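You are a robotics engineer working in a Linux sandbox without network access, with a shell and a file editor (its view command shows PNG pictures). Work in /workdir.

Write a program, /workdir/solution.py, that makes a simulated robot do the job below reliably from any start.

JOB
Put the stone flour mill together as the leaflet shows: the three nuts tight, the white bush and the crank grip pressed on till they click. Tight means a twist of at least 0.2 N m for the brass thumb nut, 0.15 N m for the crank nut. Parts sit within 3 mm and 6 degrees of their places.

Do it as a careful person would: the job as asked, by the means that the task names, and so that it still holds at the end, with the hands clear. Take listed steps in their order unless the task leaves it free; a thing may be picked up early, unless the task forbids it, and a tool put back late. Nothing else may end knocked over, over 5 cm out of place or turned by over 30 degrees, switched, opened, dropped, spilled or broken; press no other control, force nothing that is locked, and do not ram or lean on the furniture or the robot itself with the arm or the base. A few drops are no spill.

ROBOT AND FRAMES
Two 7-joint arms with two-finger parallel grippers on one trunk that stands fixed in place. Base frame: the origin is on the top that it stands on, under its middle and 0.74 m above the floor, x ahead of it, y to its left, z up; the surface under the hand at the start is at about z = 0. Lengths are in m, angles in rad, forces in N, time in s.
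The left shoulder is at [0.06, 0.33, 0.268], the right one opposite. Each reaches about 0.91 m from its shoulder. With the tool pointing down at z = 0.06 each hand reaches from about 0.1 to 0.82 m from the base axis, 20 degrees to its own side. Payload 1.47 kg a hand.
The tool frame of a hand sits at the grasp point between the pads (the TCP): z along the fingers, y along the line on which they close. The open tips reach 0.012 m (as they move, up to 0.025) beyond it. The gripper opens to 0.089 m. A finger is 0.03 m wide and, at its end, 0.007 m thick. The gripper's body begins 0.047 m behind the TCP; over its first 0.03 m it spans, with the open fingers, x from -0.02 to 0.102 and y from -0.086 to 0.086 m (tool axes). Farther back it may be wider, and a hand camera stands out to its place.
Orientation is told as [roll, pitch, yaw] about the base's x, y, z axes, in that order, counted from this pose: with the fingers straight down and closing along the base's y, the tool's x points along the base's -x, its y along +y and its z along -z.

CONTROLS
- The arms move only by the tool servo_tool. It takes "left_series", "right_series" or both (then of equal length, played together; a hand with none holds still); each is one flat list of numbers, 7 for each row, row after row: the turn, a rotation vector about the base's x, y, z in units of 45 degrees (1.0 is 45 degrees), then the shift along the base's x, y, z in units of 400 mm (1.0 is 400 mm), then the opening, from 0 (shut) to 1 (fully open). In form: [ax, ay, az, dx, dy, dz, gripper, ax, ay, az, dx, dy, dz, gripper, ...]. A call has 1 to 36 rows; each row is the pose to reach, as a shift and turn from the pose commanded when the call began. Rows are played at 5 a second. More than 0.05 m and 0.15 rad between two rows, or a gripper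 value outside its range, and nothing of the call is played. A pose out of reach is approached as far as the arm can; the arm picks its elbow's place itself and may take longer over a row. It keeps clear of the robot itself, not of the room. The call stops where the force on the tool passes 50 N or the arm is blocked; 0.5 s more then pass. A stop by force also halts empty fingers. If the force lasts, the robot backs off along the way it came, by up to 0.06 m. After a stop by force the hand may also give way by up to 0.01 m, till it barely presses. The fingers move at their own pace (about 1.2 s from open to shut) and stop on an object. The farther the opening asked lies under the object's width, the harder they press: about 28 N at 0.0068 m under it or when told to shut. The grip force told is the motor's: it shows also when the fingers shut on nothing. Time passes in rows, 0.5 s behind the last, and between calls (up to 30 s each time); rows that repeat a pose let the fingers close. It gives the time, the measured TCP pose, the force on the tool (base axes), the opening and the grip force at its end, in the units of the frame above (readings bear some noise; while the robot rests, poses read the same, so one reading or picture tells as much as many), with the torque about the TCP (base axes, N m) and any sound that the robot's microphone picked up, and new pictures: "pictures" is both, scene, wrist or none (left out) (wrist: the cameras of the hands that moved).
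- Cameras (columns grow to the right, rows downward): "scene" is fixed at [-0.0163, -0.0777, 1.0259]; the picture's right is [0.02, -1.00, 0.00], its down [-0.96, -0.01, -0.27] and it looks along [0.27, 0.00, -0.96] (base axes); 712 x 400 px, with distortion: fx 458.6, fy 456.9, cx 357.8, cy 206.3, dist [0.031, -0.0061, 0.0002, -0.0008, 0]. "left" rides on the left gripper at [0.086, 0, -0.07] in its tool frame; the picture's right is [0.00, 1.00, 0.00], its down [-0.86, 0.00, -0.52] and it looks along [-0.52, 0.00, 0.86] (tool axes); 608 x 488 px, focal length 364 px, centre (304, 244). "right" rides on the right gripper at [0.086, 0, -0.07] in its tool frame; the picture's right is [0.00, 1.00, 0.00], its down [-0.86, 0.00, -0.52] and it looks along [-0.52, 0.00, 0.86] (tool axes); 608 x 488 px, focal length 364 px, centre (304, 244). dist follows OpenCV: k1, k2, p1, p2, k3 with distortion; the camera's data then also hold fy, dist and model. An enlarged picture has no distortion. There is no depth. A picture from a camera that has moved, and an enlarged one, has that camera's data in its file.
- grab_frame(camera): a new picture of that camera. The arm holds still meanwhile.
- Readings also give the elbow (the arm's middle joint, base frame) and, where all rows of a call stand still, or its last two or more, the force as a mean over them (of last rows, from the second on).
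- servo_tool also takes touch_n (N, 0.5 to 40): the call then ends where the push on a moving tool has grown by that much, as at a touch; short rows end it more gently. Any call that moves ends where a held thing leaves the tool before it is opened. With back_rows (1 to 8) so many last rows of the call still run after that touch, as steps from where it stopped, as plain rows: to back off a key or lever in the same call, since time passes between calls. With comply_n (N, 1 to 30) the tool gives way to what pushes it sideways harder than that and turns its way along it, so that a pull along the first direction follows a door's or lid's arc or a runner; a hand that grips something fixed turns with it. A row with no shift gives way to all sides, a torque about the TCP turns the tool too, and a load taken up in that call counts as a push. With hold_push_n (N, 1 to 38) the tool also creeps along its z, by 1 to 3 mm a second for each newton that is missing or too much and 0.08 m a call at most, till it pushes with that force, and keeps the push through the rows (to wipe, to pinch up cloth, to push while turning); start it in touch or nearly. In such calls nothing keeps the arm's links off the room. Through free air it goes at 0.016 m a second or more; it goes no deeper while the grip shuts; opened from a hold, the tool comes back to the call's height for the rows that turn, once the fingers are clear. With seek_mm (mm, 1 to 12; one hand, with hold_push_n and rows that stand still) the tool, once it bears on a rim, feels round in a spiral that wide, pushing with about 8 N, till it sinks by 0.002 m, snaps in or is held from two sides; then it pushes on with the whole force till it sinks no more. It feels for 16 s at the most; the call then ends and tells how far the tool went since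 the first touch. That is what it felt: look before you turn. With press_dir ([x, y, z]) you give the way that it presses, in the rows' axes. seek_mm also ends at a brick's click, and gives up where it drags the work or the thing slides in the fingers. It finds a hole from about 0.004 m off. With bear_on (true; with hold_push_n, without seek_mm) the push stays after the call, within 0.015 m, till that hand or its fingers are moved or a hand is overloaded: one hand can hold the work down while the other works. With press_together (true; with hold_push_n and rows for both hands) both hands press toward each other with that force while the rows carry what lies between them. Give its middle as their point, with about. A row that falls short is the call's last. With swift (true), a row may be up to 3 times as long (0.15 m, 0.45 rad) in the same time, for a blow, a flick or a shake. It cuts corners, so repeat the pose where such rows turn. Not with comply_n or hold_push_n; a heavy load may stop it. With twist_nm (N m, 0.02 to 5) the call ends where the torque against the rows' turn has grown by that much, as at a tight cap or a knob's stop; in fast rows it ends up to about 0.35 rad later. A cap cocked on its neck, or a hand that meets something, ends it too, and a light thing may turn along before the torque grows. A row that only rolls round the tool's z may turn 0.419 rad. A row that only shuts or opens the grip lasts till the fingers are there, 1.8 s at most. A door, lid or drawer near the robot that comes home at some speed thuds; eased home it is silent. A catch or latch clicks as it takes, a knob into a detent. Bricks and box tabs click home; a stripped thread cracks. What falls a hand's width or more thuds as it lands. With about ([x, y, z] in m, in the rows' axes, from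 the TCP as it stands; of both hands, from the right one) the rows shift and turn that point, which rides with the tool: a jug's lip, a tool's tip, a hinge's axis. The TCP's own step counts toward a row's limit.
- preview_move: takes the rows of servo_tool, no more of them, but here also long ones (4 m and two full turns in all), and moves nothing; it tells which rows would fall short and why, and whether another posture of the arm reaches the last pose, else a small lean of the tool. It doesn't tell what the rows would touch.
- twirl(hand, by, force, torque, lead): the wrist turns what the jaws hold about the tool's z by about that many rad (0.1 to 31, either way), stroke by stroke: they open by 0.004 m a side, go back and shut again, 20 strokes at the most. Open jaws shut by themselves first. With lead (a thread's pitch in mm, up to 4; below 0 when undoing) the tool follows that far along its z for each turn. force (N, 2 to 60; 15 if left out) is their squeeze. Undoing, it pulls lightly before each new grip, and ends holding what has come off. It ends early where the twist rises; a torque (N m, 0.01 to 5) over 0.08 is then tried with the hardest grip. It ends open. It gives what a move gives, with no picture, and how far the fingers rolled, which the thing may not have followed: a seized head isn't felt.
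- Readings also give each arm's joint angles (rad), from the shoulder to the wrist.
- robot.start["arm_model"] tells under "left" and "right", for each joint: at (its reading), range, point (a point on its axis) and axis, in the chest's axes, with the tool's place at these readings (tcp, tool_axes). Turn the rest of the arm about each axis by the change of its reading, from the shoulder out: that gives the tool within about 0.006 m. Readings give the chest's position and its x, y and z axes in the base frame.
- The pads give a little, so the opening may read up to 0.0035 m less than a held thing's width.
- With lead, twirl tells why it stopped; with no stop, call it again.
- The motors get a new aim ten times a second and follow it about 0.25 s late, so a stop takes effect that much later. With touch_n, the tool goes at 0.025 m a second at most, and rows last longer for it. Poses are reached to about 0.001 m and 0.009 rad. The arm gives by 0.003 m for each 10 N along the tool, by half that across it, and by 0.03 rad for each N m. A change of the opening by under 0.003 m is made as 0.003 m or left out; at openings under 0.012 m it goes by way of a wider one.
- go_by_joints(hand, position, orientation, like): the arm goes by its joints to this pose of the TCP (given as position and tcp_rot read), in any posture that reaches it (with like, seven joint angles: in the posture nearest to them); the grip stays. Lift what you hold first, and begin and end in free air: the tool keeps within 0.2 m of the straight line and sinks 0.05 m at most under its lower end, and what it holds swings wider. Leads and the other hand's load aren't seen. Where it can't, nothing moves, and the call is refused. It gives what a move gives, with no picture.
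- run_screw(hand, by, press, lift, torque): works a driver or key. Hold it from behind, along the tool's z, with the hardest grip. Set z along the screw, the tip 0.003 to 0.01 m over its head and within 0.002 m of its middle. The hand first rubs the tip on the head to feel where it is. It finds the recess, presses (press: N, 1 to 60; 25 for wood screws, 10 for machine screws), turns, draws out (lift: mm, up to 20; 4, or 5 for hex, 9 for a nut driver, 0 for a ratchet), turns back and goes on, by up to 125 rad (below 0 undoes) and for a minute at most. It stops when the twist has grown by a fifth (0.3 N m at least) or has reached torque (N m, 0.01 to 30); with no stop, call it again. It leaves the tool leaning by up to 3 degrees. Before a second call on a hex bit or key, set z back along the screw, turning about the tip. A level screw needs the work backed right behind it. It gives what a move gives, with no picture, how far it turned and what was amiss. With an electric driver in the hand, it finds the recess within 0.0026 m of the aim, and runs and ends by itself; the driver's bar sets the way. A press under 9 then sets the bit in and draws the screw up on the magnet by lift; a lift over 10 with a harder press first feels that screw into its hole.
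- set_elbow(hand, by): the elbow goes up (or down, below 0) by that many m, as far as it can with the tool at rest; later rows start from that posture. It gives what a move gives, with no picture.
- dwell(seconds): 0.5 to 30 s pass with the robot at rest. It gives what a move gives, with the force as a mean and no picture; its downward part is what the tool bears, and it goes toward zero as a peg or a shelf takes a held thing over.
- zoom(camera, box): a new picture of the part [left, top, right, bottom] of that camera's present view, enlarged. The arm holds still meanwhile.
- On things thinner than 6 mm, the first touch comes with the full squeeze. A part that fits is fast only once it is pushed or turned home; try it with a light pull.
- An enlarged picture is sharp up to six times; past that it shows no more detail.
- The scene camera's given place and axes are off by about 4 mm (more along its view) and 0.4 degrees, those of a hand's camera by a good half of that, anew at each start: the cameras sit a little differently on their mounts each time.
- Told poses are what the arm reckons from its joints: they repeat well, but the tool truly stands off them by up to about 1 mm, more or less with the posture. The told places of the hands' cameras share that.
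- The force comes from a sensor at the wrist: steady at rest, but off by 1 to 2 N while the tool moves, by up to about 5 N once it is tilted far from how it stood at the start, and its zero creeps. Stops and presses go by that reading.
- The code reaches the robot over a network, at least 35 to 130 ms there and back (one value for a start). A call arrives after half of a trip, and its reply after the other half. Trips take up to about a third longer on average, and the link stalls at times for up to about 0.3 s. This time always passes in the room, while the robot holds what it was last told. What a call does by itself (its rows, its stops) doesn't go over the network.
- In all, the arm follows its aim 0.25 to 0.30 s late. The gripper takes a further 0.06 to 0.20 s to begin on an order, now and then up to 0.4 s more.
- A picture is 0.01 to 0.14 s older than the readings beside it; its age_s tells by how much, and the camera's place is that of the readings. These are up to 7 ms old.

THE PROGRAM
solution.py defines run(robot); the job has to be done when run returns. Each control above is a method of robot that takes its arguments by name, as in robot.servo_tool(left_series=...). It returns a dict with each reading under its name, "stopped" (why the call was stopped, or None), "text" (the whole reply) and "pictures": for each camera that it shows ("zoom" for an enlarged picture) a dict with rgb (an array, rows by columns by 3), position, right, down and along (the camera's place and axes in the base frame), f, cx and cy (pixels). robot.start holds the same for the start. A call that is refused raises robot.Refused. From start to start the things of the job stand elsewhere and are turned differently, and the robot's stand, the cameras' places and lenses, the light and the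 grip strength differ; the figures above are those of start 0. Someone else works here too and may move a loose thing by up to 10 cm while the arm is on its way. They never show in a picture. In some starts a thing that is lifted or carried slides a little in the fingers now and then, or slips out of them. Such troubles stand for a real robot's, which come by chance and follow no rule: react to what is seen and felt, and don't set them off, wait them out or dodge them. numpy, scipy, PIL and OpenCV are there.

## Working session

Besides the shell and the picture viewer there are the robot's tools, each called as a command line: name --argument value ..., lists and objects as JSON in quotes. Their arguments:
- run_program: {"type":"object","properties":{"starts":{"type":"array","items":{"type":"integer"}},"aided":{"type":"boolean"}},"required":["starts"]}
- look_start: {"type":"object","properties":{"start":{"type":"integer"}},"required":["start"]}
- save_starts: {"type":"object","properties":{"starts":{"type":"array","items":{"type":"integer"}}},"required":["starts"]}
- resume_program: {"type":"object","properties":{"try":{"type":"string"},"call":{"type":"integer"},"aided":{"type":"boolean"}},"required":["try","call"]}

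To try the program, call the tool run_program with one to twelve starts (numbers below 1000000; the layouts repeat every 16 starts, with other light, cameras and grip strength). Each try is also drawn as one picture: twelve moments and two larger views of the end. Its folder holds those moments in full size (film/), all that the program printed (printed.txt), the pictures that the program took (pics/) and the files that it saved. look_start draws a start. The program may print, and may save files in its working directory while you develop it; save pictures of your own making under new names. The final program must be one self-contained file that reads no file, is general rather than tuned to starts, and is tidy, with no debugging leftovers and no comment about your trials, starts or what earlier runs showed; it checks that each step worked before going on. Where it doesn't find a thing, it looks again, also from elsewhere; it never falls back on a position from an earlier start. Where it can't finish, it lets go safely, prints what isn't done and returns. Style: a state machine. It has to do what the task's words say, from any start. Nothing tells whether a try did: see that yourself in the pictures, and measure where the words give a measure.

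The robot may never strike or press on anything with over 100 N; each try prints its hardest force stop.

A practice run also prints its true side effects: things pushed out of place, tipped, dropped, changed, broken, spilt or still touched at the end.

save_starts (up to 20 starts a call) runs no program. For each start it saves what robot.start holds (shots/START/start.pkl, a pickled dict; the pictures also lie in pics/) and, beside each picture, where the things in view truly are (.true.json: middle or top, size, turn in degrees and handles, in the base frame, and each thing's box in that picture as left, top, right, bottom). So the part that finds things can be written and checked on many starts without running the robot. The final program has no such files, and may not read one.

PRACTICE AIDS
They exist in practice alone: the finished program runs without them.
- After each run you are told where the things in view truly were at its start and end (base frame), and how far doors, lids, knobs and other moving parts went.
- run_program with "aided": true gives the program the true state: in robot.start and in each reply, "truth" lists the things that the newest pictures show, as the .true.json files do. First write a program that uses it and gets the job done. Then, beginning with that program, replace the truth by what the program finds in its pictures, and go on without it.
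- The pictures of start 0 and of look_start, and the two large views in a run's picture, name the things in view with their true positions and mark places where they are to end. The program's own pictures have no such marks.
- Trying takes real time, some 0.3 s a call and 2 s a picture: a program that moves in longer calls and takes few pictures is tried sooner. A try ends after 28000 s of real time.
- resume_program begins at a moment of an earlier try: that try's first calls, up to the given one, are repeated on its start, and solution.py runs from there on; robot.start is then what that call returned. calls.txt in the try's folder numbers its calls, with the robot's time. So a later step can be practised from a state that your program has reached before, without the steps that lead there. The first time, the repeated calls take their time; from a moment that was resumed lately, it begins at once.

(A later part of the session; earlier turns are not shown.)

```bash
cd /workdir/work; cat src/g_plan.py
```

```text
# ---------------------------------------------------------------- planning

DRAWER_RUN = 0.042
HAUL = 0.05
STAND_OFF = 0.06
CLAMP_SLACK = 0.028
PITCHES = (0, 0.2, -0.2, 0.4, -0.4, 0.6, -0.6)
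PUSHER = Hold(0, 1.5, slack=0)


@dataclass
class Errand:
    """One trip with one part. The grasp is the tool's pose in the part's frame; the rest is how the part
    will lie when it is put on the table."""
    thing: Thing
    arm: Arm
    hold: Hold
    grasp: Pose
    rest: Pose
    ease: float
    merit: float
    goal: Pose = None
    step: Step = None

    def to(self, goal, ease, step=None):
        wind = [self.arm.posture(pose @ self.grasp)[0][6] for pose in (self.thing.pose, goal)] if ease > 0 else (0, 0)
        return Errand(self.thing, self.arm, self.hold, self.grasp, self.rest, min(self.ease, ease),
                      self.merit + 0.3 * ease - 0.02 * abs(wind[1] - wind[0]), goal, step)

    @property
    def rank(self):
        return self.ease > 0, self.ease + self.merit

    def attitude(self):
        return attitude(settled(self.thing.kind, self.rest))

    def bulk(self):
        return np.vstack([hand_points(self.hold.opening), self.grasp.inverse(part_points(self.thing.kind))])


def best(errands):
    return max(errands, key=lambda errand: errand.rank, default=None)


def feasible(errand):
    return errand is not None and errand.ease > 0


def grasp_pose(spot, hold, heading, pitch=0.0):
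    """The tool with its tips at a spot; when it is pitched, with their lower corner there."""
    corner = np.sign(pitch) * np.array([10 * MM, 0.0, -0.5 * MM])
    return hand_pose(spot, heading, pitch) @ Pose(corner - (0.0, 0.0, tip_length(hold.width)))


def resting(kind, R):
    """A part in this attitude on the table, with its middle over the origin."""
    return Pose((*-(R @ kind.middle)[:2], -(part_points(kind) @ R[2]).min()), R)


def settled(kind, pose):
    """Where a part comes to lie that is let go in this pose: it tips over its lowest edge toward upright."""
    fall = pose.lean - max(lean for lean in kind.leans if lean < pose.lean + 0.1)
    if fall < 0.1:
        return pose
    edge = min(pose(part_points(kind)), key=lambda point: point[2])
    R = turned(fall * unit(cross(pose.R[:, 2], UP)))
    return resting(kind, R @ pose.R).shifted((edge + R @ (pose(kind.middle) - edge)) * (1, 1, 0))


def attitude(pose):
    """0 for a part that stands upright, 1 for one on its side, 2 for one upside down."""
    return int(np.searchsorted((0.4, 2.3), pose.lean))


def side_holds(kind, hold):
    """For a part on its side: holds, their places along its axis, and their headings against it."""
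    yield hold, max(hold.spot[2], 0.65 * kind.height), 0.0
    if kind in (SHAFT, PILLAR):
        yield from ((hold, share * kind.height, 0.0) for share in (0.15, 0.3, 0.45, 0.85))
    if kind not in (SHAFT, HOPPER, SPRING):
        yield Hold(kind.height / MM, 0), kind.height / 2, math.pi / 2


def rolling_grasps(thing):
    """An oblong part that has fallen over is taken across its length, and let go rolled so far that it falls
    from its back on its side, or from its side on its foot."""
    kind, pose, usual = thing.kind, thing.pose, thing.kind.holds[0]
    length, middle = pose.R @ about_z(usual.headings[0])[:, 0], pose(extent([kind.body])[0])
    up, width, depth, rolls = -pose.R[:, 2], usual.width, kind.body.high[2], (-0.75, 0.75)
    if attitude(pose) == 1:
        way = np.sign(cross(pose.R[:, 2], UP) @ length)
        up, width, depth, rolls = way * cross(length, pose.R[:, 2]), depth, width, [way * (pose.lean - 0.87)]
    hold = Hold(width / MM, 0, slack=12)
    frame = Pose(middle + max(-3 * MM, depth / 2 - 0.015) * up, np.column_stack([length, cross(up, length), up]))
    for heading, pitch, roll in itertools.product((0, math.pi), PITCHES, (*rolls, 0.0)):
        tool = frame @ grasp_pose((0, 0, 0), hold, heading, pitch)
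        yield hold, pose.inverse @ tool, abs(pitch), resting(kind, turned(roll * length) @ pose.R)


def grasps(thing, any_way):
    """The ways to take a part: the hold, the grasp, how awkward it is, and how the part will then be put down."""
    kind, pose, hold = thing.kind, thing.pose, thing.kind.holds[0]
    upright, as_it_lies, lowest = resting(kind, np.eye(3)), resting(kind, pose.R), thing.foot + MM
    if attitude(pose) == 0 and (any_way or not thing.perched or pose.lean < 0.01):
        for number, hold in enumerate(kind.holds if any_way else [hold]):
            for heading, pitch in itertools.product(hold.headings, PITCHES if any_way else (0,)):
                yield hold, grasp_pose(hold.spot, hold, heading, pitch), abs(pitch) + 0.2 * number, upright
    elif any_way and kind.oblong and (attitude(pose) == 1 or kind is CRANK):
        yield from rolling_grasps(thing)
    elif any_way and attitude(pose) == 1:
        x, y, z = pose((*hold.spot[:2], max(hold.spot[2], 0.65 * kind.height)))
        spot, heading = (x, y, max(z - 10 * MM, lowest)), math.atan2(pose.R[1, 2], pose.R[0, 2])
        for turn, pitch in ((0, 0.9), (0, 1.05), (math.pi, -0.6), (0, 0.5), (math.pi, -0.3)):
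            if pose.lean - abs(pitch) < 1.0:
                yield hold, pose.inverse @ grasp_pose(spot, hold, heading + turn, pitch), 0.0, upright
        for other, at, side in side_holds(kind, hold):
            x, y, z = pose((0, 0, at))
            for turn, pitch in itertools.product((side, side + math.pi), PITCHES):
                tool = grasp_pose((x, y, max(z - 10 * MM, lowest)), other, heading + turn, pitch)
                yield other, pose.inverse @ tool, abs(pitch) + 5 * abs(at - kind.middle[2]), as_it_lies
    elif any_way:
        spot = (*pose((*hold.spot[:2], kind.middle[2]))[:2], lowest)
        lean = next((lean for lean in kind.leans if abs(lean - math.pi / 2) < 0.1 and not kind.oblong), 1.36)
        for heading, pitch in itertools.product(hold.headings if pose.lean > 2.9 else (0, math.pi), (1.05, *PITCHES)):
            tool = grasp_pose(spot, hold, pose.yaw + heading, pitch)
            yield hold, pose.inverse @ tool, abs(pitch), as_it_lies
            if pitch in (1.05, -0.6):
                axis = -np.sign(pitch) * tool.R[:, 1]
                turn = angle_about(axis, pose.R[:, 2], UP) % TURN - lean
                yield hold, pose.inverse @ tool, 0.0, resting(kind, turned(turn * axis) @ pose.R)


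def loose_grasps(thing):
    """Grips at a slant on the middle or an end of a part, which will turn between the jaws as they close."""
    outline, as_it_lies = thing.outline, resting(thing.kind, thing.pose.R)
    ends = max(itertools.combinations(outline[::2], 2), key=lambda pair: apart(*pair))
    for share, heading in itertools.product((0.15, 0.5, 0.85) if apart(*ends) > 0.045 else (0.5,), np.radians(ALL_ROUND)):
        spot = ends[0] + share * (ends[1] - ends[0])
        ahead, across, _ = ((outline - spot) @ about_z(heading)).T
        across = across[np.abs(ahead) < 0.015]
        hold = Hold(np.ptp(across) / MM, 0, loose=True)
        spot += about_z(heading) @ (0, across.min() + hold.width / 2, max(thing.middle[2] - 0.012, thing.foot + MM))
        for pitch in (*PITCHES, 0.8, -0.8) if hold.width < 0.042 else ():
            yield hold, thing.pose.inverse @ grasp_pose(spot, hold, heading, pitch), abs(pitch) + 20 * hold.width, as_it_lies


def tight_grasps(thing):
    """The ways to take a part that is hemmed in: with the jaws barely open, and with the edge of the pads."""
    ways = [*grasps(thing, True), *(loose_grasps(thing) if thing.period > SIXTH else ())]
    for (hold, grasp, awkward, rest), edge in itertools.product(ways, (0, -8 * MM, 8 * MM)):
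        tool = thing.pose @ grasp
        tool = tool.shifted(edge * cross(UP, tool.R[:, 1]))
        yield Hold(hold.width / MM, 0, slack=7, loose=hold.loose), thing.pose.inverse @ tool, awkward + 30 * abs(edge), rest


def fouls(kind, hold, grasp):
    """Whether the jaws would meet the part where it is wider than at the hold."""
    x, y, z = grasp.inverse(part_points(kind)).T
    beyond = np.abs(y[(np.abs(x) < 0.017) & (z < tip_length(hold.width) - 1.5 * MM)]) - hold.width / 2
    return not hold.loose and np.any((beyond > 3 * MM) & (beyond < 0.022))


def pushes(thing, way):
    """The tool's poses with the fingers close behind a part that is to be pushed this way."""
    outline, across = thing.outline, cross(UP, way)
    for pitch, side, turn in itertools.product((*PITCHES, 0.8), (0, -8 * MM, 8 * MM), np.arange(8) * TURN / 8):
        spot = thing.middle * (1, 1, 0) + side * across + PUSHER.spot
        tool = grasp_pose(spot, PUSHER, math.atan2(way[1], way[0]) + turn, pitch)
        low = tool(hand_points(PUSHER.opening))
        low = low[low[:, 2] < thing.top + 3 * MM]
        ahead = outline[np.abs((outline - spot) @ across) < np.abs((low - spot) @ across).max() + 3 * MM]
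        lead = low[np.argmax(low @ way - 0.05 * low[:, 2])]
        if lead[2] < 0.04:
            yield tool.shifted(((ahead @ way).min() - (low @ way).max() - 3 * MM) * way)


def escapes(outline, ways, around, crowd):
    """The shifts along these ways that get an outline away from some columns and run into none; the best first."""
    runs, least, moves = np.arange(0.01, 0.125, 0.01), min(clearance(outline, around), 3 * MM) - 1.5 * MM, []
    for way in ways:
        free = np.cumprod([clearance(outline + run * way, around) > least for run in runs]) * (runs > 0.025)
        rooms = np.array([clearance(outline + run * way, crowd) for run in runs])
        gains = (rooms - clearance(outline, crowd) - 0.1 * runs) * free
        moves += [(gains.max(), runs[gains.argmax()] * way)] * bool(gains.max() > 0)
    return [shift for _, shift in sorted(moves, key=lambda move: -move[0])]


def spins(pose, period):
    return [pose.spun(angle) for angle in np.arange(0, TURN - 0.01, period or TURN / 24)]


def sagging(seat):
    """A drawer that has been started into its opening and hangs there."""
    return seat @ Pose((0, 0, -2.6 * MM), turned((0.06, 0, 0)))


def track(start, goal):
    """The outlines of the base as it is dragged to a goal, and may turn on the way."""
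    rim = along(level(BASE.solids[0].loops[0], 0), 0.01)[0]
    return np.vstack([pose.spun(slew * min(7 * apart(pose.p, start.p), 0.3))(rim)
                      for pose in line(start, goal, 0.012) for slew in (-1, 0, 1)])


class Planner:
    """Chooses hands, grasps and places so that every move is within reach and clear."""

    def __init__(self, room):
        self.room = room
        self.site = None
        self.busy = None

    def spaces(self, without):
        return {arm: Space(self.room, arm, without) for arm in self.room.arms}

    def picks(self, thing, spaces, any_way, tight=False):
        picks, skim = [], 2.5 * MM * thing.perched
        for hold, grasp, awkward, rest in tight_grasps(thing) if tight else grasps(thing, any_way):
            tool, points = thing.pose @ grasp, hand_points(hold.opening)
            body = points[points[:, 2] < -0.035]
            spare = min(clearance(tool(body), thing.columns), (rest @ grasp)(body)[:, 2].min() - 3 * MM)
            if any_way and (spare < 2 * MM or fouls(thing.kind, hold, grasp)):
                continue
            for arm, space in spaces.items():
                ease = space.ease(tool.raised(skim), points)
                merit = 0.3 * ease - awkward + 0.15 * (arm is self.busy)
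                picks.append(Errand(thing, arm, hold, grasp, rest, ease, merit))
        return sorted(picks, key=lambda pick: pick.rank, reverse=True)

    @staticmethod
    def placing(space, pick, goal, step):
        """The ease of putting a part at its goal."""
        if step is None:
            return space.ease(goal @ pick.grasp, pick.bulk)
        points = hand_points(pick.hold.opening)
        if step.kind is DRAWER:
            return min(space.ease(drawn_out(goal, 0.012) @ pick.grasp, points),
                       space.ease(drawn_out(goal, DRAWER_RUN + 0.008) @ pick.grasp, pick.bulk))
        return space.ease(goal.raised(0.01) @ pick.grasp, points, max(step.entry - step.at[2], 0.03) + 0.01)

    def direct(self, thing, goals, step, without=()):
        """The best single trip of a part to one of the goals."""
        spaces, known, errands = self.spaces((thing, *without)), {}, []
        picks = [pick for pick in self.picks(thing, spaces, step is None) if pick.ease > 0]
        for arm in self.room.arms:
            for pick, goal in itertools.product([pick for pick in picks if pick.arm is arm][:12], goals):
                tool = goal @ pick.grasp
                key = (arm, *np.round([*tool.p, *tool.R[:, 0]], 3))
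                if key not in known:
                    known[key] = self.placing(spaces[arm], pick, goal, step)
                errands.append(pick.to(goal, known[key], step))
        return best(errands)

    def blocker(self, errand):
        """The loose part that is most in the way of an errand."""
        points = [(errand.thing.pose @ errand.grasp)(hand_points(errand.hold.opening))]
        if errand.goal:
            runs = (0.0, DRAWER_RUN + 0.008) if errand.step and errand.step.kind is DRAWER else (0.0,)
            points += [(drawn_out(errand.goal, run) @ errand.grasp)(errand.bulk) for run in runs]
        return min((thing for thing in self.room.movable if thing is not errand.thing),
                   key=lambda thing: min(clearance(some, thing.columns, 0.2) for some in points))

    def free_spots(self, thing):
        """Spots with room for a part and the fingers, off the base's and the drawer's way; nearest first."""
        site, floor = self.site or self.room.base.pose, self.room.floor
        front = 0.05 if self.room.done(step_of(DRAWER)) else 0.15
        columns = [*self.room.around([thing]),
                   column(*site((0, -front / 2, 0))[:2], 1, half=(0.085, 0.055 + front / 2), yaw=site.yaw),
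                   *(column(*pose.p[:2], 1, 0.09) for pose in line(self.room.base.pose, site, 0.02) if self.site)]
        spare = gaps(floor, columns)[0].min(axis=1) - apart(thing.kind.low, thing.kind.high) / 2.5
        cost = sum(np.linalg.norm(floor - place * (1, 1, 0), axis=1) for place in (thing.middle, site.p))
        spots = []
        for i in np.argsort(cost - 4 * np.minimum(spare, 0.04)):
            if spare[i] > 0.016 and all(apart(floor[i], spot) > 0.035 for spot in spots):
                spots.append(floor[i])
        return spots

    def put_away(self, picks, spaces, suits=lambda errand: True):
        """A trip to the nearest free spot that suits, with one of these grasps."""
        thing, narrow = picks[0].thing, []
        spots = self.free_spots(thing)
        for spot in spots[:60] + spots[60::3]:
            errands = []
            for pick, turn in itertools.product(picks, np.arange(12) * TURN / 12):
                goal = flat(*spot, turn) @ pick.rest
                errands.append(pick.to(goal, self.placing(spaces[pick.arm], pick, goal, None)))
            errands.sort(key=lambda errand: errand.rank, reverse=True)
            for errand in filter(feasible, errands[:12 if Thing(thing.kind, picks[0].rest).period else 1]):
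                if errand.ease < min(0.5, picks[-1].ease):
                    narrow.append(errand)
                elif suits(errand):
                    return errand
        return next(filter(suits, sorted(narrow, key=lambda errand: -errand.ease)[:20]), None)

    def aside(self, thing, suits=lambda errand: True, waiting=(), tight=False):
        """Moves a part to a free spot, as near upright as it can be; if it is hemmed in, its neighbour goes first,
        or else it is pushed out."""
        spaces = self.spaces((thing,))
        picks = [pick for pick in self.picks(thing, spaces, True, tight) if pick.ease > 0]
        for way_up in range(3):
            few = [pick for arm in spaces
                   for pick in [pick for pick in picks if pick.arm is arm and pick.attitude == way_up][:2]]
            few.sort(key=lambda pick: -pick.ease)
            errand = few and (self.put_away(few, spaces, suits)
                              or way_up < attitude(thing.pose) and self.put_away(few, spaces))
            if errand:
                return errand
        if picks or thing in waiting:
            return None
        if tight:
            return None if thing.perched else self.shove(thing)
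        pick = best(self.picks(thing, self.spaces((thing, *self.room.movable)), True))
        return (feasible(pick) and self.aside(self.blocker(pick), waiting=(*waiting, thing))
                or self.aside(thing, suits, waiting, True))

    def shove(self, thing):
        """A push that gets a part away from what stands next to it, or else the mill away from the part."""
        room, base, around = self.room, self.room.base, self.room.around([thing])
        ways = [about_z(bearing)[:, 0] for bearing in np.arange(36) * TURN / 36] * (thing in room.movable)
        pushed = (self.push([thing], shift) for shift in escapes(thing.outline, ways, around, around))
        outline = np.vstack([part.outline for part in room.mill if part.kind in (BASE, DRAWER)])
        ways = [side * axis for axis in base.pose.R.T[:2] for side in (-1, 1)]
        moved = (self.push([base, *room.mill], shift)
                 for shift in escapes(outline, ways, room.around(room.mill), thing.columns)
                 if self.workable(base.pose.shifted(shift), 0.1))
        return next(filter(None, itertools.chain(pushed, moved)), None)

    def push(self, things, shift):
        """A push with the closed fingers that moves the first of these things, and the others with it."""
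        thing, spaces, points = things[0], self.spaces(things), hand_points(PUSHER.opening)
        around, riders = self.room.around(things), [piece for rider in things[1:] for piece in rider.columns]
        for tool in pushes(thing, unit(shift)):
            stops = [tool.shifted(share * shift) for share in (0, 1, 0.67, 0.33)]
            if clearance(tool(points), riders + around) > MM and all(clearance(stop(points), around) > MM for stop in stops):
                for arm, space in spaces.items():
                    if all(space.comfort(stop) > 0 and space.ease(stop, points) > -0.17 for stop in stops):
                        return Errand(thing, arm, PUSHER, thing.pose.inverse @ tool, thing.pose, 1.0, 0.0,
                                      thing.pose.shifted(shift))
        return None

    def toward(self, thing, goals, step):
        """The next trip that gets a part nearer to one of the goals."""
        errand = self.direct(thing, goals, step)
        if feasible(errand):
            return errand
        errand = self.direct(thing, goals, step, self.room.movable)

        def suits(trip):
            moved = Thing(thing.kind, settled(thing.kind, trip.goal))
            if trip.attitude:
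                picks = self.picks(moved, self.spaces((thing,)), True)
                return any(pick.attitude < trip.attitude and pick.ease > 0.5 for pick in picks)
            then = self.direct(moved, goals, step, (thing, *self.room.movable))
            return feasible(then) and then.ease > 0.2

        return feasible(errand) and self.aside(self.blocker(errand)) or self.aside(thing, suits)

    def tow(self):
        """A drag of the base toward its site; what lies in its way goes first."""
        base, spaces = self.room.base, self.spaces(self.room.mill)
        way = self.site.p - base.pose.p
        goal = base.pose.shifted(unit(way) * min(np.linalg.norm(way), HAUL))
        for thing in self.room.movable:
            if clearance(track(base.pose, goal), thing.columns) < 6 * MM:
                return self.aside(thing)
        picks = [pick for pick in self.picks(base, spaces, True) if pick.ease > 0]
        for pick in picks:
            pick.merit += 0.5 * abs((goal @ pick.grasp).R[:, 1] @ unit(way))
        errand = best(pick.to(goal, spaces[pick.arm].ease(goal @ pick.grasp, hand_points(pick.hold.opening)))
                      for pick in picks)
        return errand if feasible(errand) else None

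    def errand_for(self, step):
        room, base = self.room, self.room.base.pose
        if not room.done(step_of(DRAWER)) and not self.workable(base, 0.4 if self.site else 0.25):
            self.site = self.site and Pose(self.site.p, base.R)
            if not (self.site and self.workable(self.site, 0.5)):
                self.site = self.better_site()
            errand = self.site and self.tow()
            if errand or not self.workable(base, 0.0):
                return errand
        self.site = None
        lane = [column(*base((0, -0.11, 0))[:2], 1, half=(0.052, 0.065), yaw=base.yaw)]
        for thing in room.movable if step.kind is DRAWER else ():
            if clearance(thing.pose(part_points(thing.kind)), lane) < 0 and thing.kind is not DRAWER:
                return self.aside(thing)
        goals = spins(room.seat(step), step.period)
        if step.kind is CRANK:
            eases = [self.clamp(goal, CRANK.height, room.fitted(SHAFT))[0] for goal in goals]
            goals = [goal for goal, ease in zip(goals, eases) if ease >= min(0.8, max(eases))]
        things = sorted((thing for thing in room.loose if thing.kind is step.kind),
                        key=lambda thing: apart(thing.pose.p, goals[0].p))
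        return next(filter(None, (self.toward(thing, goals, step) for thing in things)), None)

    def over(self, spot, hold, without, arms=None, other_tool=None):
        """The ease, arm and pose with which a hand best works at a spot from above, free to turn."""
        choices = []
        for arm in arms or self.room.arms:
            space = Space(self.room, arm, without, other_tool)
            tool = arm.wound(grasp_pose(spot, hold, 0.0), 0.0)
            choices.append((space.ease(tool, swept_points(hold.opening)), arm, tool))
        return max(choices, key=lambda choice: choice[0] * (1.1 if choice[1] is self.busy else 1.0))

    def at_knob(self, drawer):
        """The ease, arm and grasp with which a hand best takes the drawer's knob and pushes it home."""
        points, choices = hand_points(DRAWER_KNOB.opening), []
        home = drawn_out(self.room.seat(step_of(DRAWER)), 8 * MM - step_of(DRAWER).proud)
        for (arm, space), heading in itertools.product(self.spaces((drawer,)).items(), DRAWER_KNOB.headings):
            grasp = grasp_pose(DRAWER_KNOB.spot, DRAWER_KNOB, heading)
            choices.append((min(space.ease(pose.raised(5 * MM) @ grasp, points) for pose in (drawer.pose, home)), arm, grasp))
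        return max(choices, key=lambda choice: choice[0] * (1.1 if choice[1] is self.busy else 1.0))

    def clamp(self, crank, width, *without, nut=True):
        """The ease, arm and pose with which a level hand best closes over the crank's end and leaves room
        for the other hand at the nut; and that hand's pose."""
        centre, points, choices = crank((*PIN.middle[:2], width / 2)), hand_points(width + CLAMP_SLACK), []
        for arm in self.room.arms:
            space = Space(self.room, arm, without)
            for slant, side in itertools.product(np.radians(range(-90, 91, 15)), (UP, -UP)):
                way = -about_z(crank.yaw + slant)[:, 0]
                tool = Pose(centre, np.column_stack([cross(side, way), side, way])).advanced(0.011 - tip_length(width))
                ease = min(space.ease(tool, points, 0.0), space.ease(tool.advanced(-STAND_OFF), points))
                choices.append((ease - 0.05 * abs(slant), arm, tool, None))
        choices.sort(key=lambda choice: -choice[0])
        if nut:
            hold, few = CRANK_NUT.holds[0], choices[:4]
            spot = np.append(crank.p[:2], step_of(CRANK_NUT).at[2]) + hold.spot
            partners = [self.over(spot, hold, without, [self.room.other(arm)], tool) for _, arm, tool, _ in few]
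            choices = [(min(choice[0], ease), *choice[1:3], tool) for choice, (ease, _, tool) in zip(few, partners)]
        return max(choices, key=lambda choice: choice[0])

    def workable(self, site, least):
        """Whether the steps that need the most room have this much ease, with the base at a site
        and loose parts gone."""
        trial = Room(self.room.arms)
        trial.clutter, trial.denied = self.room.fixed, self.room.denied
        trial.things = [Thing(BASE, site), *(thing for thing in self.room.loose if thing not in self.room.movable)]
        planner = Planner(trial)
        spaces = planner.spaces(())

        def eases(step):
            thing, hold = Thing(step.kind, trial.seat(step, BASE)), step.kind.holds[0]
            if step.kind is NUT:
                return [planner.over(thing.pose(hold.spot), hold, ())[0]]
            if step.kind is DRAWER and planner.at_knob(Thing(DRAWER, sagging(thing.pose)))[0] <= least:
                return []
            if step.kind is CRANK:
                return (planner.clamp(goal, CRANK.height)[0] for goal in spins(thing.pose, SIXTH))
            return (self.placing(space, Errand(thing, arm, hold, grasp, Pose(), 1, 0), thing.pose, step)
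                    for arm, space in spaces.items() for _, grasp, _, _ in grasps(thing, False))

        return all(any(ease > least for ease in eases(step))
                   for step in LEAFLET if step.kind in (DRAWER, BRIDGE, NUT, CRANK))

    def better_site(self):
        """A workable site for the base, as near as may be to where it stands, with few parts in the way."""
        room, base, sites = self.room, self.room.base.pose, []
        fixed = [*room.fixed, *map(foot_of, room.arms)]
        room_now = min(clearance(track(base, base), fixed) - 2 * MM, 0.01)
        for far, bearing in itertools.product((0.03, 0.05, 0.075, 0.1, 0.14, 0.19, 0.25), np.arange(16) * TURN / 16):
            site = base.shifted(far * about_z(bearing)[:, 0])
            outlines = track(base, site)
            if site.p[0] > 0.15 and clearance(outlines, fixed) > room_now:
                in_way = sum(clearance(outlines, thing.columns) < 6 * MM for thing in room.loose)
                sites.append((0.3 * in_way + 10 * far, site))
        sites.sort(key=lambda pair: pair[0])
        return next((site for _, site in sites if self.workable(site, 0.7)), None)
```

```bash
cd /workdir/work; cat src/h_job.py
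```

```text
# ---------------------------------------------------------------- the state machine

SEATED = 1.8 * MM
CAUGHT = {State.TIGHTEN: 1.5 * MM, State.SQUEEZE: 10 * MM}
GIVE = 0.15 * MM
CRANK_AND_GRIP = 46 * MM
PATIENCE = 12
STROKE = 4.8
ELBOW_OUT = 1.4
STATIONS = ((0.29, 0.66, 2), (0.30, 0.46, 3), (0.53, 0.48, 2), (0.56, 0.20, 2), (0.46, 0.05, 1), (0.30, 0.30, 1),
            (0.26, 0.14, 2), (0.20, 0.06, 1))
UNKNOWN_TABLE = [column(0.1, 0, 0.15, half=(0.15, 1)), column(0.55, 0, CLUTTER_TOP, half=(0.3, 1)),
                 column(0.78, 0, 1, half=(0.1, 1))]


def hover_over(tool, thing):
    return tool.raised(max(0.03, thing.top + 0.055 - tool.p[2]))


class Job:
    """Each state is a method that does its work and returns the next state."""

    def __init__(self, robot):
        self.robot = robot
        self.arms = [Arm(robot, side) for side in SIDES]
        self.room = Room(self.arms)
        self.planner = Planner(self.room)
        self.step = self.errand = self.sought = self.first_sight = None
        self.setbacks, self.rounds, self.jams = (collections.Counter() for _ in range(3))
        self.surveys = self.clicks_before = 0
        self.map_in_doubt = False

    def run(self, state=State.SURVEY):
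        while state:
            try:
                state = getattr(self, state.name.lower())()
            except (Trouble, self.robot.Refused) as trouble:
                self.note_setback(f"could not {state.value}: {trouble}")
                state = {State.RECOVER: State.LEAVE, State.LEAVE: None}.get(state, State.RECOVER)

    def note_setback(self, text, weight=1):
        print(f"{self.step.kind.name if self.step else 'mill'}: {text}")
        self.setbacks[self.step] += weight

    @property
    def worn_out(self):
        return self.setbacks[self.step] + self.rounds[self.step] / 4 > PATIENCE

    @property
    def clicks(self):
        return sum(arm.clicks for arm in self.arms)

    # -- moving

    def travel(self, arm, goal):
        """Takes a hand and its load to a pose in free air."""
        if np.linalg.norm(goal.p - arm.aim.p) < 0.045 and goal.angle_to(arm.aim) < 0.3:
            there = arm.move(goal, 0.02)
        else:
            if abs(arm.joints[2]) > ELBOW_OUT:
                arm.move(arm.within_reach(Pose((*arm.aim.p[:2], 0.52), arm.aim.R)))
            points = hand_points(max(arm.width, arm.opening))
            if arm.load:
                points = np.vstack([points, arm.in_hand(part_points(arm.load.kind))])
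            route = Space(self.room, arm, (arm.load,), self.room.other(arm).aim).route(goal, points)
            there = route and self.follow(arm, *route, goal)
        if not there:
            if "left the tool" not in str(arm.reply["stopped"]):
                self.room.denied.append((arm, goal))
                if arm.reply["stopped"] or np.linalg.norm(arm.force) > 10:
                    self.note_setback(f"the {arm.side} hand met something on its way", 3)
                    self.map_in_doubt = True
            raise Trouble(f"the {arm.side} hand did not get there")

    @staticmethod
    def follow(arm, rise, swings, goal):
        def reach(pose):
            return np.linalg.norm(pose.p - arm.aim.p) < 2 * MM or arm.move(pose)

        return reach(rise) and all(itertools.starmap(arm.swing_to, swings)) and reach(goal)

    def park(self, arm):
        if apart(arm.tool.p, arm.parking.p) > 0.02:
            self.travel(arm, arm.parking)

    def take_over(self, arm):
        self.park(self.room.other(arm))
        self.planner.busy = arm

    def descend(self, arm, tool, opening):
        """Comes down to a pose with the jaws at an opening, ready to stop at a touch."""
        arm.opening, arm.retreat = opening, arm.aim
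        legs = [(tool.raised(0.02), 0.02), (tool, 5 * MM)]
        arm.play([arm.aim] + path(arm.aim, legs), touch_n=8)
        if np.linalg.norm(arm.tool.p - tool.p) > 2.5 * MM:
            if self.setbacks[self.step]:
                self.room.denied.append((arm, tool))
            raise Trouble("something is in the fingers' way")

    @staticmethod
    def let_go(arm, thing, opening):
        """Opens the jaws, draws out a finger that lies under the part, and rises to where the camera has it in view."""
        arm.load, arm.retreat, arm.opening = None, None, opening
        clear = arm.aim.advanced(-0.022 * (abs(arm.aim.R[2, 1]) > 0.3))
        legs = [(clear, 0.01), (clear.raised(0.01), 0.01), (hover_over(clear, thing), 0.025)]
        arm.play([arm.aim] + path(arm.aim, legs))

    # -- looking

    def measure(self, thing, guess, view, search):
        """Fits a part that rests on something to a close picture. A standing shaft's turn shows only at its head."""
        by_head = thing.kind is SHAFT and attitude(guess) == 0
        turns = ((-8, -4, 0, 4, 8) if search > 5 * MM else (-3, 0, 3)) if thing.period and not by_head else (0,)
        freedom = Freedom((search, search, 0), (5 * MM, 5 * MM, 0, 0, 0, 0.1 * (len(turns) > 1)),
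                          [(0, 0, turn) for turn in np.radians(turns)])
        fit = fit_model(thing.kind.solids, guess, [view], freedom, self.room.bodies(thing))
        head = by_head and self.measure_head(thing, fit.pose, view, MM)
        return Fit(Pose(fit.pose.p, head.pose.R), fit.share, fit.count) if head and head.seen and head.share > 0.5 else fit

    def measure_head(self, shaft, guess, view, search):
        turns = [(0, 0, turn) for turn in np.radians(range(-30, 30, 3))]
        freedom = Freedom((search, search, 0), (2 * MM, 2 * MM, 0, 0, 0, 0.1), turns, guess.R)
        return fit_model(HEAD.solids, guess, [view.cut(guess(HEAD.corners), search + 4 * MM)], freedom,
                         self.room.bodies(shaft))

    def sight_lean(self, arm, shaft):
        """Finds the shaft's holder and its head, and from these whether it leans against the side of its socket."""
        holder = self.room.holders[0]
        view = arm.close_view(holder.corners, 0.015)
        block = self.measure(Thing(BLOCK, holder.pose), holder.pose, view, 12 * MM)
        if block.seen:
            holder.pose, socket = block.pose, np.array([0, 0, 13 * MM])
            upright = flat(*block.pose.p[:2], 5 * MM, shaft.pose.yaw)
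            head = self.measure_head(shaft, upright, view, 0.016)
            tilt = cross(UP, unit(head.pose(HEAD.middle) - upright(socket)))
            R = turned(tilt * (head.seen and np.linalg.norm(tilt) > 0.06)) @ upright.R
            shaft.pose = Pose(upright(socket) - R @ socket, R)

    def sight(self, arm, thing, search, turns=(0.0,)):
        """Looks at a part, which may be turned by any of these angles; notes where it is,
        and tells whether it was there."""
        if thing.kind is CRANK and thing.pose.p[2] > BASE.height:
            return self.sight_crank(arm, thing)
        view, fits, body = arm.close_view(thing.corners, search + 2 * MM), [], thing.pose(extent([thing.kind.body])[0])
        guesses = [(thing.pose.spun(turn, thing.middle), search, 0.96 if turn else 1.0) for turn in turns]
        guesses += [(thing.pose.spun(math.pi, body), search, 0.96)] * (math.pi in turns and apart(body, thing.middle) > 3 * MM)
        for guess, reach, odds in guesses + [(thing.pose, 2 * MM, 1.04)] * (thing.kind is BASE):
            fit = self.measure(thing, guess, view, reach)
            fits.append((fit.share * odds, fit))
        fit = max(fits, key=lambda pair: pair[0])[1]
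        if not fit.seen:
            return False
        if thing.kind is BASE:
            self.room.move_mill(fit.pose)
        else:
            thing.pose = fit.pose
        return True

    def sight_crank(self, arm, crank):
        """Finds how the crank is turned on its shaft. Its end may hang a little till its nut is tight."""
        room = self.room
        hub = flat(*room.fitted(SHAFT).pose.p[:2], step_of(CRANK).at[2], crank.pose.yaw)
        droops = (0.0,) if any(thing.kind is CRANK_NUT and thing.fast for thing in room.mill) else (0.0, 0.05, 0.1)
        for span in (0.24, math.pi):
            yaws = np.arange(-span, span, 0.02)
            view = arm.close_view(np.vstack([hub.spun(yaw)(CRANK.corners) for yaw in yaws]))
            turns = [turn_of(about_z(yaw) @ turned((0, droop, 0))) for yaw in yaws for droop in droops]
            spread = (2 * MM, 2 * MM, 0, *(0.003 + 0.2 * max(droops),) * 2, 0.1)
            freedom = Freedom((1.5 * MM, 1.5 * MM, 0), spread, turns, hub.R, np.zeros(3))
            fit = fit_model(CRANK.solids, hub, [view], freedom, room.bodies(crank))
            if fit.seen and fit.share > 0.45:
                level_pose = flat(*fit.pose.p, fit.pose.yaw)
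                for grip in (thing for thing in room.mill if thing.kind is GRIP):
                    grip.pose = level_pose @ crank.pose.inverse @ grip.pose
                crank.pose = level_pose
                return True
        return False

    def sight_twice(self, arm, thing):
        """Finds the place and the height of a part under the hand by looking at it from two sides."""
        across, targets = [], []
        for side in sorted((-1, 1), key=lambda side: side * arm.sign * arm.joints[6]):
            arm.wind_to(side * TURN / 4)
            fit = self.measure(thing, thing.pose, arm.close_view(thing.corners, 8 * MM), 6 * MM)
            if not fit.seen:
                raise Trouble(f"the {thing.kind.name} is not where it was")
            middle = fit.pose(thing.kind.middle)
            ray = unit(middle - arm.tool(arm.mount.p))
            across.append(np.eye(3) - np.outer(ray, ray))
            targets.append(across[-1] @ middle)
        thing.pose = thing.pose.shifted(np.linalg.solve(sum(across), sum(targets)) - thing.middle)

    def sight_peg(self, arm, kind, owner):
        """Sets a part's place right by a peg on it, looking past the held part on both sides."""
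        peg, start, fits = Thing(kind, owner.pose), arm.aim, []
        for side in (-1, 1):
            arm.move(start.shifted(side * 0.035 * start.R[:, 1]), 0.02)
            fits.append(self.measure(peg, peg.pose, arm.close_view(peg.corners, 5.5 * MM), 3.5 * MM))
        places = [fit.pose.p for fit in fits if fit.seen and fit.share > 0.85 * max(each.share for each in fits)]
        if not places:
            raise Trouble(f"the {kind.name} is not where it was")
        owner.pose = Pose(np.mean(places, axis=0), owner.pose.R)

    def identify(self, arm, thing):
        """Finds from close by which way up a stray part lies, and tells whether it is that part at all.
        The more often it has been missed, the less is asked of the fit, for it may be leaning on something."""
        view, kind, fits = arm.close_view(thing.corners, 0.02), thing.kind, []
        solids, bodies = [*kind.solids, *kind.marks], self.room.bodies(thing)
        least = 0.45 - 0.025 * sum(other.kind is kind for other in self.room.doubts)
        for guise in (guise for guise in guises(kind, True) if guise.kind is kind):
            turns = [(0, 0, yaw) for yaw in np.arange(0, guise.period or 0.01, 2 * MM / extent(solids)[1])]
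            freedom = Freedom((10 * MM, 10 * MM, 0), (5 * MM, 5 * MM, 0, 0, 0, 0.1 * bool(guise.period)), turns)
            fits.append(fit_model(solids, guise.pose.shifted(thing.middle * (1, 1, 0)), [view], freedom, bodies))
        poses = [fit.pose for fit in fits if fit.seen and fit.share > least]
        thing.pose = max(poses, key=lambda pose: evidence(solids, pose, view, bodies), default=thing.pose)
        thing.stray = False
        return bool(poses) and kind.unlike(Shot(view, arm.grey).colour_of(thing)) < 4.5

    @staticmethod
    def measure_load(arm, view, guess, search=0.0):
        """Fits the held part, free to have slid and swung between the pads; the pose is in the tool's frame."""
        kind = arm.load.kind
        turns = [(0, turn, 0) for turn in (np.linspace(-0.3, 0.3, 7) if search else (0,))]
        freedom = Freedom((search, 0, search), (3 * MM, 0.5 * MM, 3 * MM, 0.003, 0.1, 0.05 if kind.period else 0),
                          turns, arm.tool.R)
        fit = fit_model(kind.solids, arm.tool @ guess, [view], freedom)
        return Fit(arm.tool.inverse @ fit.pose, fit.share, fit.count)

    def mind_load(self, arm):
        """Tells whether the held part can be made out, and notes it if it has slid since it was taken.
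        A picture tells little along its line of sight, so a shift that way counts for less."""
        if not arm.laden:
            raise Trouble("it is no longer held")
        first, middle = self.first_sight, arm.load.kind.middle
        view = arm.close_view(arm.load.corners, 8 * MM)
        fit = self.measure_load(arm, view, first.pose)
        if fit.share < 0.85 * first.share:
            wide = self.measure_load(arm, view, first.pose, 8 * MM)
            fit = wide if wide.share > 1.15 * fit.share else fit
        if fit.share < 0.15:
            return False
        shift, ray = fit.pose(middle) - first.pose(middle), unit(first.pose(middle) - arm.mount.p)
        if np.linalg.norm(shift - 0.75 * (shift @ ray) * ray) > 0.8 * MM or fit.pose.angle_to(first.pose) > 0.05:
            arm.in_hand = fit.pose @ first.pose.inverse @ arm.in_hand
            arm.load.pose, self.first_sight = arm.tool @ arm.in_hand, fit
        return True

    def lookout(self, arm, above, mate):
        """The pose next to this one from which the held part hides least of its mate."""
        space, choices = Space(self.room, arm), []
        for back, side in itertools.product((0, 0.015, 0.03, 0.045), (0, -0.025, 0.025)):
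            tool = above.shifted(above.R @ (-back, side, 0))
            bodies = [(arm.load.kind.solids, tool @ arm.in_hand), *self.room.bodies(mate)]
            if space.comfort(tool) > 0 or back == side == 0:
                count = len(contour(mate.kind.solids, mate.pose, arm.view_of(arm.lens, tool), 3 * MM, bodies)[0])
                choices.append(((count + 20) * (1 - 5 * math.hypot(back, side)), tool))
        return max(choices, key=lambda choice: choice[0])[1]

    def goal(self, mate):
        """The errand's goal on the mill as that has last been seen."""
        seat, period = self.room.seat(self.step, mate), self.step.period
        turn = wrap(self.errand.goal.yaw - seat.yaw)
        return seat.spun(turn - wrap(turn, period) if period else turn)

    def photograph(self, arm):
        """Shots from all over one side of the table, from other places each time."""
        self.take_over(arm)
        back, aside = 0.02 * (self.surveys % 3), 0.04 * (self.surveys % 2)
        stations = [hand_pose((x - back * (x > 0.4), arm.sign * (y + aside), 0.33 + 0.1 * bool(arm.load)),
                              arm.sign * quarters * TURN / 4, 0.35) for x, y, quarters in STATIONS]
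        pictures = []
        for station in stations if apart(arm.aim.p, arm.parking.p) < 0.1 else stations[::-1]:
            if Space(self.room, arm).ease(station, hand_points(OPEN), 0.0) > 0:
                self.travel(arm, station)
< truncated lines 277-394 >
...rand.arm, self.errand.arm.tool.p
        arm.haul(self.errand.goal.p - self.room.base.pose.p)
        return self.after_sliding((arm.tool.p - before) * (1, 1, 0))

    def after_sliding(self, shift):
        """Notes that the errand's part has been slid over the table. The mill is looked at anew."""
        arm, thing = self.errand.arm, self.errand.thing
        self.let_go(arm, thing, self.errand.hold.opening)
        if thing.kind is not BASE:
            thing.pose, thing.stray = thing.pose.shifted(shift), True
            return State.CHOOSE
        self.room.move_mill(thing.pose.shifted(shift))
        if self.errand.hold is not PUSHER and self.sight(arm, thing, 8 * MM, (0.0, -0.33, 0.33)):
            return State.CHOOSE
        self.sought = thing
        return State.SURVEY if self.errand.hold is PUSHER else State.SEARCH

    def align(self):
        room, step, arm = self.room, self.step, self.errand.arm
        goal = self.goal(step.over)
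        above = goal.raised(self.over_mill - goal.p[2]) @ arm.in_hand.inverse
        self.travel(arm, self.lookout(arm, above, room.fitted(step.over)))
        if not self.mind_load(arm) or (arm.in_hand @ self.errand.grasp).lean > 0.25:
            raise Trouble("it sits askew in the fingers")
        if not self.sight_mates(arm):
            self.sought = room.base
            return State.SEARCH
        if step.peg:
            self.sight_peg(arm, step.peg, room.fitted(step.over))
        return State.SLIDE if step.kind is DRAWER else State.INSERT

    def sight_mates(self, arm):
        """Looks at the base and at what the step's part goes on, and tells whether the base was there."""
        if not self.sight(arm, self.room.base, 8 * MM):
            return False
        for mate in dict.fromkeys((self.step.onto, self.step.over)):
            if mate not in (BASE, RUNNER) and self.step.peg is not TIP:
                self.sight(arm, self.room.fitted(mate), 4 * MM)
        return True

    @property
    def over_mill(self):
        """The height at which the held part passes over all of the mill."""
        return max(thing.top for thing in self.room.mill) + 0.012

    def insert(self):
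        step, arm = self.step, self.errand.arm
        start, end = self.goal(step.over), self.goal(step.onto)
        rest, past, tries = end.p[2], -0.5 * MM if step.kind is GRIP else 4 * MM, self.jams[step]
        nudge = 0.3 * MM * min(tries, 3) * about_z(2.4 * tries)[:, 0] * step.delicate

        def tool(pose, height):
            return pose.raised(height - pose.p[2]).shifted(nudge) @ arm.in_hand.inverse

        def short():
            return (arm.load.pose.p[2] - rest) * arm.laden

        def go_on():
            """Gives way to what pushes from the side and goes on down, for as long as that gets further."""
            before = math.inf
            while SEATED < short() < before - MM:
                before, eased = short(), arm.aim.shifted(GIVE * (arm.force - free) * (1, 1, 0))
                arm.play([eased.raised(MM)] + line(eased, eased.raised(-before - past), 1.5 * MM), touch_n=step.push)

        free, self.clicks_before = arm.force, self.clicks
        legs = [(tool(start, self.over_mill), 0.02), (tool(start, step.entry + 3 * MM), 5 * MM)]
        if step.entry > rest + 0.01:
            legs += [(tool(start, step.entry - 4 * MM), MM), (tool(end, rest + 5 * MM), 3 * MM)]
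        arm.play(path(arm.aim, [*legs, (tool(end, rest - past), MM)]), touch_n=step.push)
        held = arm.in_hand
        if short() > SEATED:
            go_on()
            if short() > SEATED and not step.delicate:
                arm.play([arm.aim] * 3, hold_push_n=9, seek_mm=3)
                go_on()
            if arm.laden:
                self.mind_load(arm)
        reached = arm.load.pose
        down = short() <= SEATED or reached.p[2] < step.entry - CAUGHT.get(step.fasten, math.inf)
        if not arm.laden or (down and apart(reached.p, end.p) < 3 * MM and reached.lean < 0.15):
            return State.CHECK
        self.jams[step] += 1
        self.note_setback(f"it stuck {np.linalg.norm(reached.p - end.p) / MM:.0f} mm from its seat")
        arm.move(arm.aim.raised(self.over_mill - reached.p[2]), 0.01)
        return State.ALIGN if self.jams[step] % 3 and arm.in_hand is held else State.RECOVER

    def slide(self):
        arm, drawer, end = self.errand.arm, self.errand.thing, self.goal(BASE)
        start = drawn_out(end, DRAWER_RUN + 0.008).raised(0.008)
        self.travel(arm, start @ arm.in_hand.inverse)
        self.mind_load(arm)
        marks = ((DRAWER_RUN, 5 * MM), (DRAWER_RUN - 0.016, MM), (0.0, 3 * MM))
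        legs = [(drawn_out(end, out).raised(0.6 * MM) @ arm.in_hand.inverse, step) for out, step in marks]
        arm.play(path(arm.aim, legs), touch_n=self.step.push)
        short = (end.p - drawer.pose.p) @ end.R[:, 1]
        if short > 3 * MM:
            self.note_setback(f"it stuck {short / MM:.0f} mm before its place")
            arm.move(arm.aim.shifted((start.p - drawer.pose.p) * (1, 1, 0)), 0.01)
            return State.ALIGN if self.setbacks[self.step] % 3 else State.RECOVER
        drawer.pose, drawer.step = sagging(end), self.step
        self.let_go(arm, drawer, self.errand.hold.opening)
        return State.CHOOSE

    def shut(self):
        step, drawer = self.step, self.room.done(self.step)
        ease, arm, grasp = self.planner.at_knob(drawer)
        if ease <= 0:
            raise Trouble("no hand gets at its knob")
        self.take_over(arm)
        arm.set_opening(DRAWER_KNOB.opening)
        self.travel(arm, hover_over(drawer.pose @ grasp, drawer))
        if not self.sight(arm, drawer, 6 * MM):
            raise Trouble("it is not where it was")
        self.descend(arm, drawer.pose @ grasp, DRAWER_KNOB.opening)
        arm.shut_on(DRAWER_KNOB.width)
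        home = drawn_out(self.room.seat(step), -step.proud)
        marks = (((home.p - drawer.pose.p) @ home.R[:, 1], MM), (4 * MM, 3 * MM), (-4 * MM, MM))
        legs = [(drawn_out(home, out).raised(0.7 * MM) @ grasp, length) for out, length in marks]
        arm.play(path(arm.aim, legs), touch_n=step.push)
        drawer.pose = drawn_out(home, max((home.p - (arm.tool @ grasp.inverse).p) @ home.R[:, 1], 0))
        self.let_go(arm, drawer, DRAWER_KNOB.opening)
        felt = drawer.pose
        if not self.sight(arm, self.room.base, 4 * MM):
            raise Trouble("the base is not where it was")
        self.sight(arm, drawer, 4 * MM)
        gaps_left = [apart(pose.p, self.room.base.pose(step.at)) for pose in (felt, drawer.pose)]
        if min(gaps_left) > 1.5 * MM or max(gaps_left) > 5 * MM:
            raise Trouble(f"it stands {max(gaps_left) / MM:.0f} mm off its place")
        drawer.fast = True
        print("drawer: shut")
        return State.CHOOSE

    def check(self):
        step, arm, thing = self.step, self.errand.arm, self.errand.thing

        def sits():
            seat = self.room.seat(step).p
            return apart(thing.pose.p, seat) < 3 * MM and (step.fasten or thing.pose.p[2] < seat[2] + 2.5 * MM)

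        thing.pose, slipped = self.goal(step.onto), not arm.laden
        self.let_go(arm, thing, self.errand.hold.opening)
        if slipped or not (self.sight(arm, thing, 5 * MM) and sits()):
            arm.move(arm.aim.raised(max(self.over_mill + 0.03 - arm.aim.p[2], 0.0)))
            self.sight_mates(arm)
            thing.pose, self.sought = self.goal(step.onto), thing
            self.sight_twice(arm, thing)
            if thing.pose.p[2] < step.at[2] - 2.5 * MM:
                return State.SEARCH
            self.sought = None
        if sits():
            thing.step = step
            print(f"{step.kind.name}: in place")
        else:
            self.note_setback("it does not sit in its place")
        return State.CHOOSE

    def come_over(self, arm, thing, tool):
        """Takes a hand over a round part on the mill, and returns its working pose as set right by close looks."""
        before = thing.pose.p
        self.travel(arm, hover_over(tool, thing))
        if not self.sight(arm, self.room.base, 8 * MM):
            raise Trouble("the mill is not where it was")
        self.sight_twice(arm, thing)
        return tool.shifted(thing.pose.p - before)

    def look_at_crank(self):
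        """Takes a hand over the crank's nut and looks at the mill; returns that arm and its pose at the nut."""
        room, hold = self.room, CRANK_NUT.holds[0]
        nut, own = room.fitted(CRANK_NUT), [thing for thing in room.mill if thing.kind in (CRANK, GRIP, CRANK_NUT)]
        _, arm, tool = self.planner.over(nut.pose(hold.spot), hold, own)
        self.take_over(arm)
        self.travel(arm, hover_over(tool, max(own, key=lambda thing: thing.top)))
        if not (self.sight(arm, room.base, 8 * MM) and self.sight_crank(arm, room.fitted(CRANK))):
            arm.wind_to(math.pi / 2 * (-1) ** round(self.setbacks[self.step]))
            if not (self.sight(arm, room.base, 8 * MM) and self.sight_crank(arm, room.fitted(CRANK))):
                raise Trouble("the crank can't be made out")
        return arm, grasp_pose(nut.pose(hold.spot), hold, tool.yaw)

    def clamp_crank(self, width, nut):
        """Closes a level hand over and under the crank's end; returns that arm and the other hand's pose."""
        self.look_at_crank()
        crank = self.room.fitted(CRANK)
        own = [thing for thing in self.room.mill if thing.kind in (CRANK, GRIP, CRANK_NUT)]
        ease, arm, tool, partner = self.planner.clamp(crank.pose, width, *own, nut=nut)
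        if ease <= 0:
            raise Trouble("no hand gets at the crank")
        self.take_over(arm)
        arm.set_opening(width + CLAMP_SLACK)
        self.travel(arm, tool.advanced(-STAND_OFF))
        arm.retreat = arm.aim
        if not arm.move(tool, 5 * MM, touch_n=8):
            raise Trouble("something is in the fingers' way")
        arm.shut_on(width)
        return arm, partner

    @staticmethod
    def run_down(arm, nut):
        """Spins a nut down in long strokes, slowly on its last turn, till it resists."""
        fall = THREAD * STROKE / TURN
        for _ in range(12):
            nut.pose, arm.opening = nut.pose.raised(-fall), nut.kind.holds[0].width + 8 * MM
            arm.wind_to(-STROKE / 2)
            arm.opening = 0.0
            arm.play([arm.aim, arm.aim.raised(-fall)])
            if not arm.roll(STROKE, 0.4 if nut.pose.p[2] > nut.step.at[2] + THREAD else 0.18, twist_nm=0.12):
                break
        arm.opening = nut.kind.holds[0].width + 8 * MM
        arm.wind_to(0.0)

    def tighten(self):
        step, nut, holder = self.step, self.room.done(self.step), None
        hold = nut.kind.holds[0]
        if nut.kind is CRANK_NUT:
            holder, tool = self.clamp_crank(CRANK.height, True)
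            arm = self.room.other(holder)
            tool = grasp_pose(nut.pose(hold.spot), hold, tool.yaw)
        else:
            _, arm, tool = self.planner.over(nut.pose(hold.spot), hold, (nut,))
            self.take_over(arm)
        tool = self.come_over(arm, nut, tool)
        self.descend(arm, Pose(tool.p, arm.aim.R), hold.opening)
        self.run_down(arm, nut)
        tight = any(arm.twirl(2, step.twist + 0.1) for _ in range(4))
        nut.pose = nut.pose.raised(step.at[2] - nut.pose.p[2])
        self.let_go(arm, nut, hold.opening)
        if holder:
            holder.back_off()
        self.sight_twice(arm, nut)
        if not tight or nut.pose.p[2] > step.at[2] + step.proud / 2:
            raise Trouble("it did not come down tight")
        nut.fast = True
        print(f"{nut.kind.name}: tight")
        return State.CHOOSE

    def press(self):
        bush, astride = self.room.done(self.step), Hold(18, 0)
        _, arm, tool = self.planner.over(bush.pose((0, 0, BUSH.height)), astride, self.room.mill)
        self.take_over(arm)
        tool = Pose(self.come_over(arm, bush, tool).p, arm.aim.R)
        self.descend(arm, tool.raised(5 * MM), astride.width)
        arm.move(tool.raised(-4 * MM), MM, touch_n=2)
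        arm.lean(30)
        arm.back_off()
        bush.fast = self.clicks > self.clicks_before
        if not bush.fast:
            raise Trouble("it did not click")
        bush.pose = bush.pose.raised(self.step.at[2] - bush.pose.p[2])
        print("bush: clicked home")
        return State.CHOOSE

    def squeeze(self):
        grip = self.room.done(self.step)
        if self.clicks == self.clicks_before:
            self.clamp_crank(CRANK_AND_GRIP, False)[0].back_off()
        grip.fast = self.clicks > self.clicks_before
        if not grip.fast:
            raise Trouble("it did not click")
        grip.pose = grip.pose.raised(self.step.at[2] - grip.pose.p[2])
        print("crank grip: clicked home")
        return State.CHOOSE

    def finish(self):
        room, (arm, tool) = self.room, self.look_at_crank()
        nut, crank, hold = room.fitted(CRANK_NUT), room.fitted(CRANK), CRANK_NUT.holds[0]
        turn = wrap(crank.pose.yaw - room.base.pose.yaw)
        if abs(turn) < math.radians(1.5):
            return State.LEAVE
        tool = self.come_over(arm, nut, tool)
        arm.wind_to(-turn / 2)
        self.descend(arm, Pose(tool.p, arm.aim.R), hold.opening)
        arm.shut_on(hold.width)
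        start, past = arm.tool.yaw, math.copysign(0.1, turn) if abs(turn) > 0.2 else 0.0
        angles = [*np.linspace(0, turn + past, 3 + int(abs(turn) / 0.1)), turn]
        arm.play([arm.aim.spun(-angle) for angle in angles], twist_nm=0.1)
        for thing in (crank, room.fitted(GRIP)):
            thing.pose = thing.pose.spun(wrap(arm.tool.yaw - start), nut.pose.p)
        self.let_go(arm, nut, hold.opening)
        self.setbacks[None] += 3
        return State.CHOOSE

    def recover(self):
        reply = self.robot.dwell(seconds=0.5)
        for arm in self.arms:
            arm.note(reply)
            arm.arrived(arm.aim)
        for arm in sorted(self.arms, key=lambda arm: arm.tool.R[2, 2]):
            if arm.laden:
                pick = Errand(arm.load, arm, self.errand.hold, arm.in_hand.inverse, self.errand.rest, 1.0, 0.0)
                self.errand = self.planner.put_away([pick], self.planner.spaces((arm.load,)))
                if not self.errand:
                    raise Trouble("there is no free spot")
                return State.SET_DOWN
            if arm.load:
                self.sought, arm.load = arm.load, None
            if arm.retreat:
                arm.back_off()
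        return State.SEARCH if self.sought and not self.worn_out else State.CHOOSE

    def leave(self):
        for arm in self.arms:
            self.park(arm)
        for step in LEAFLET:
            thing = self.room.done(step)
            if not thing:
                print(f"not done: the {step.kind.name} is not fitted")
            elif step.fasten and not thing.fast:
                print(f"not done: the {step.kind.name} is not made fast")
        return None
```

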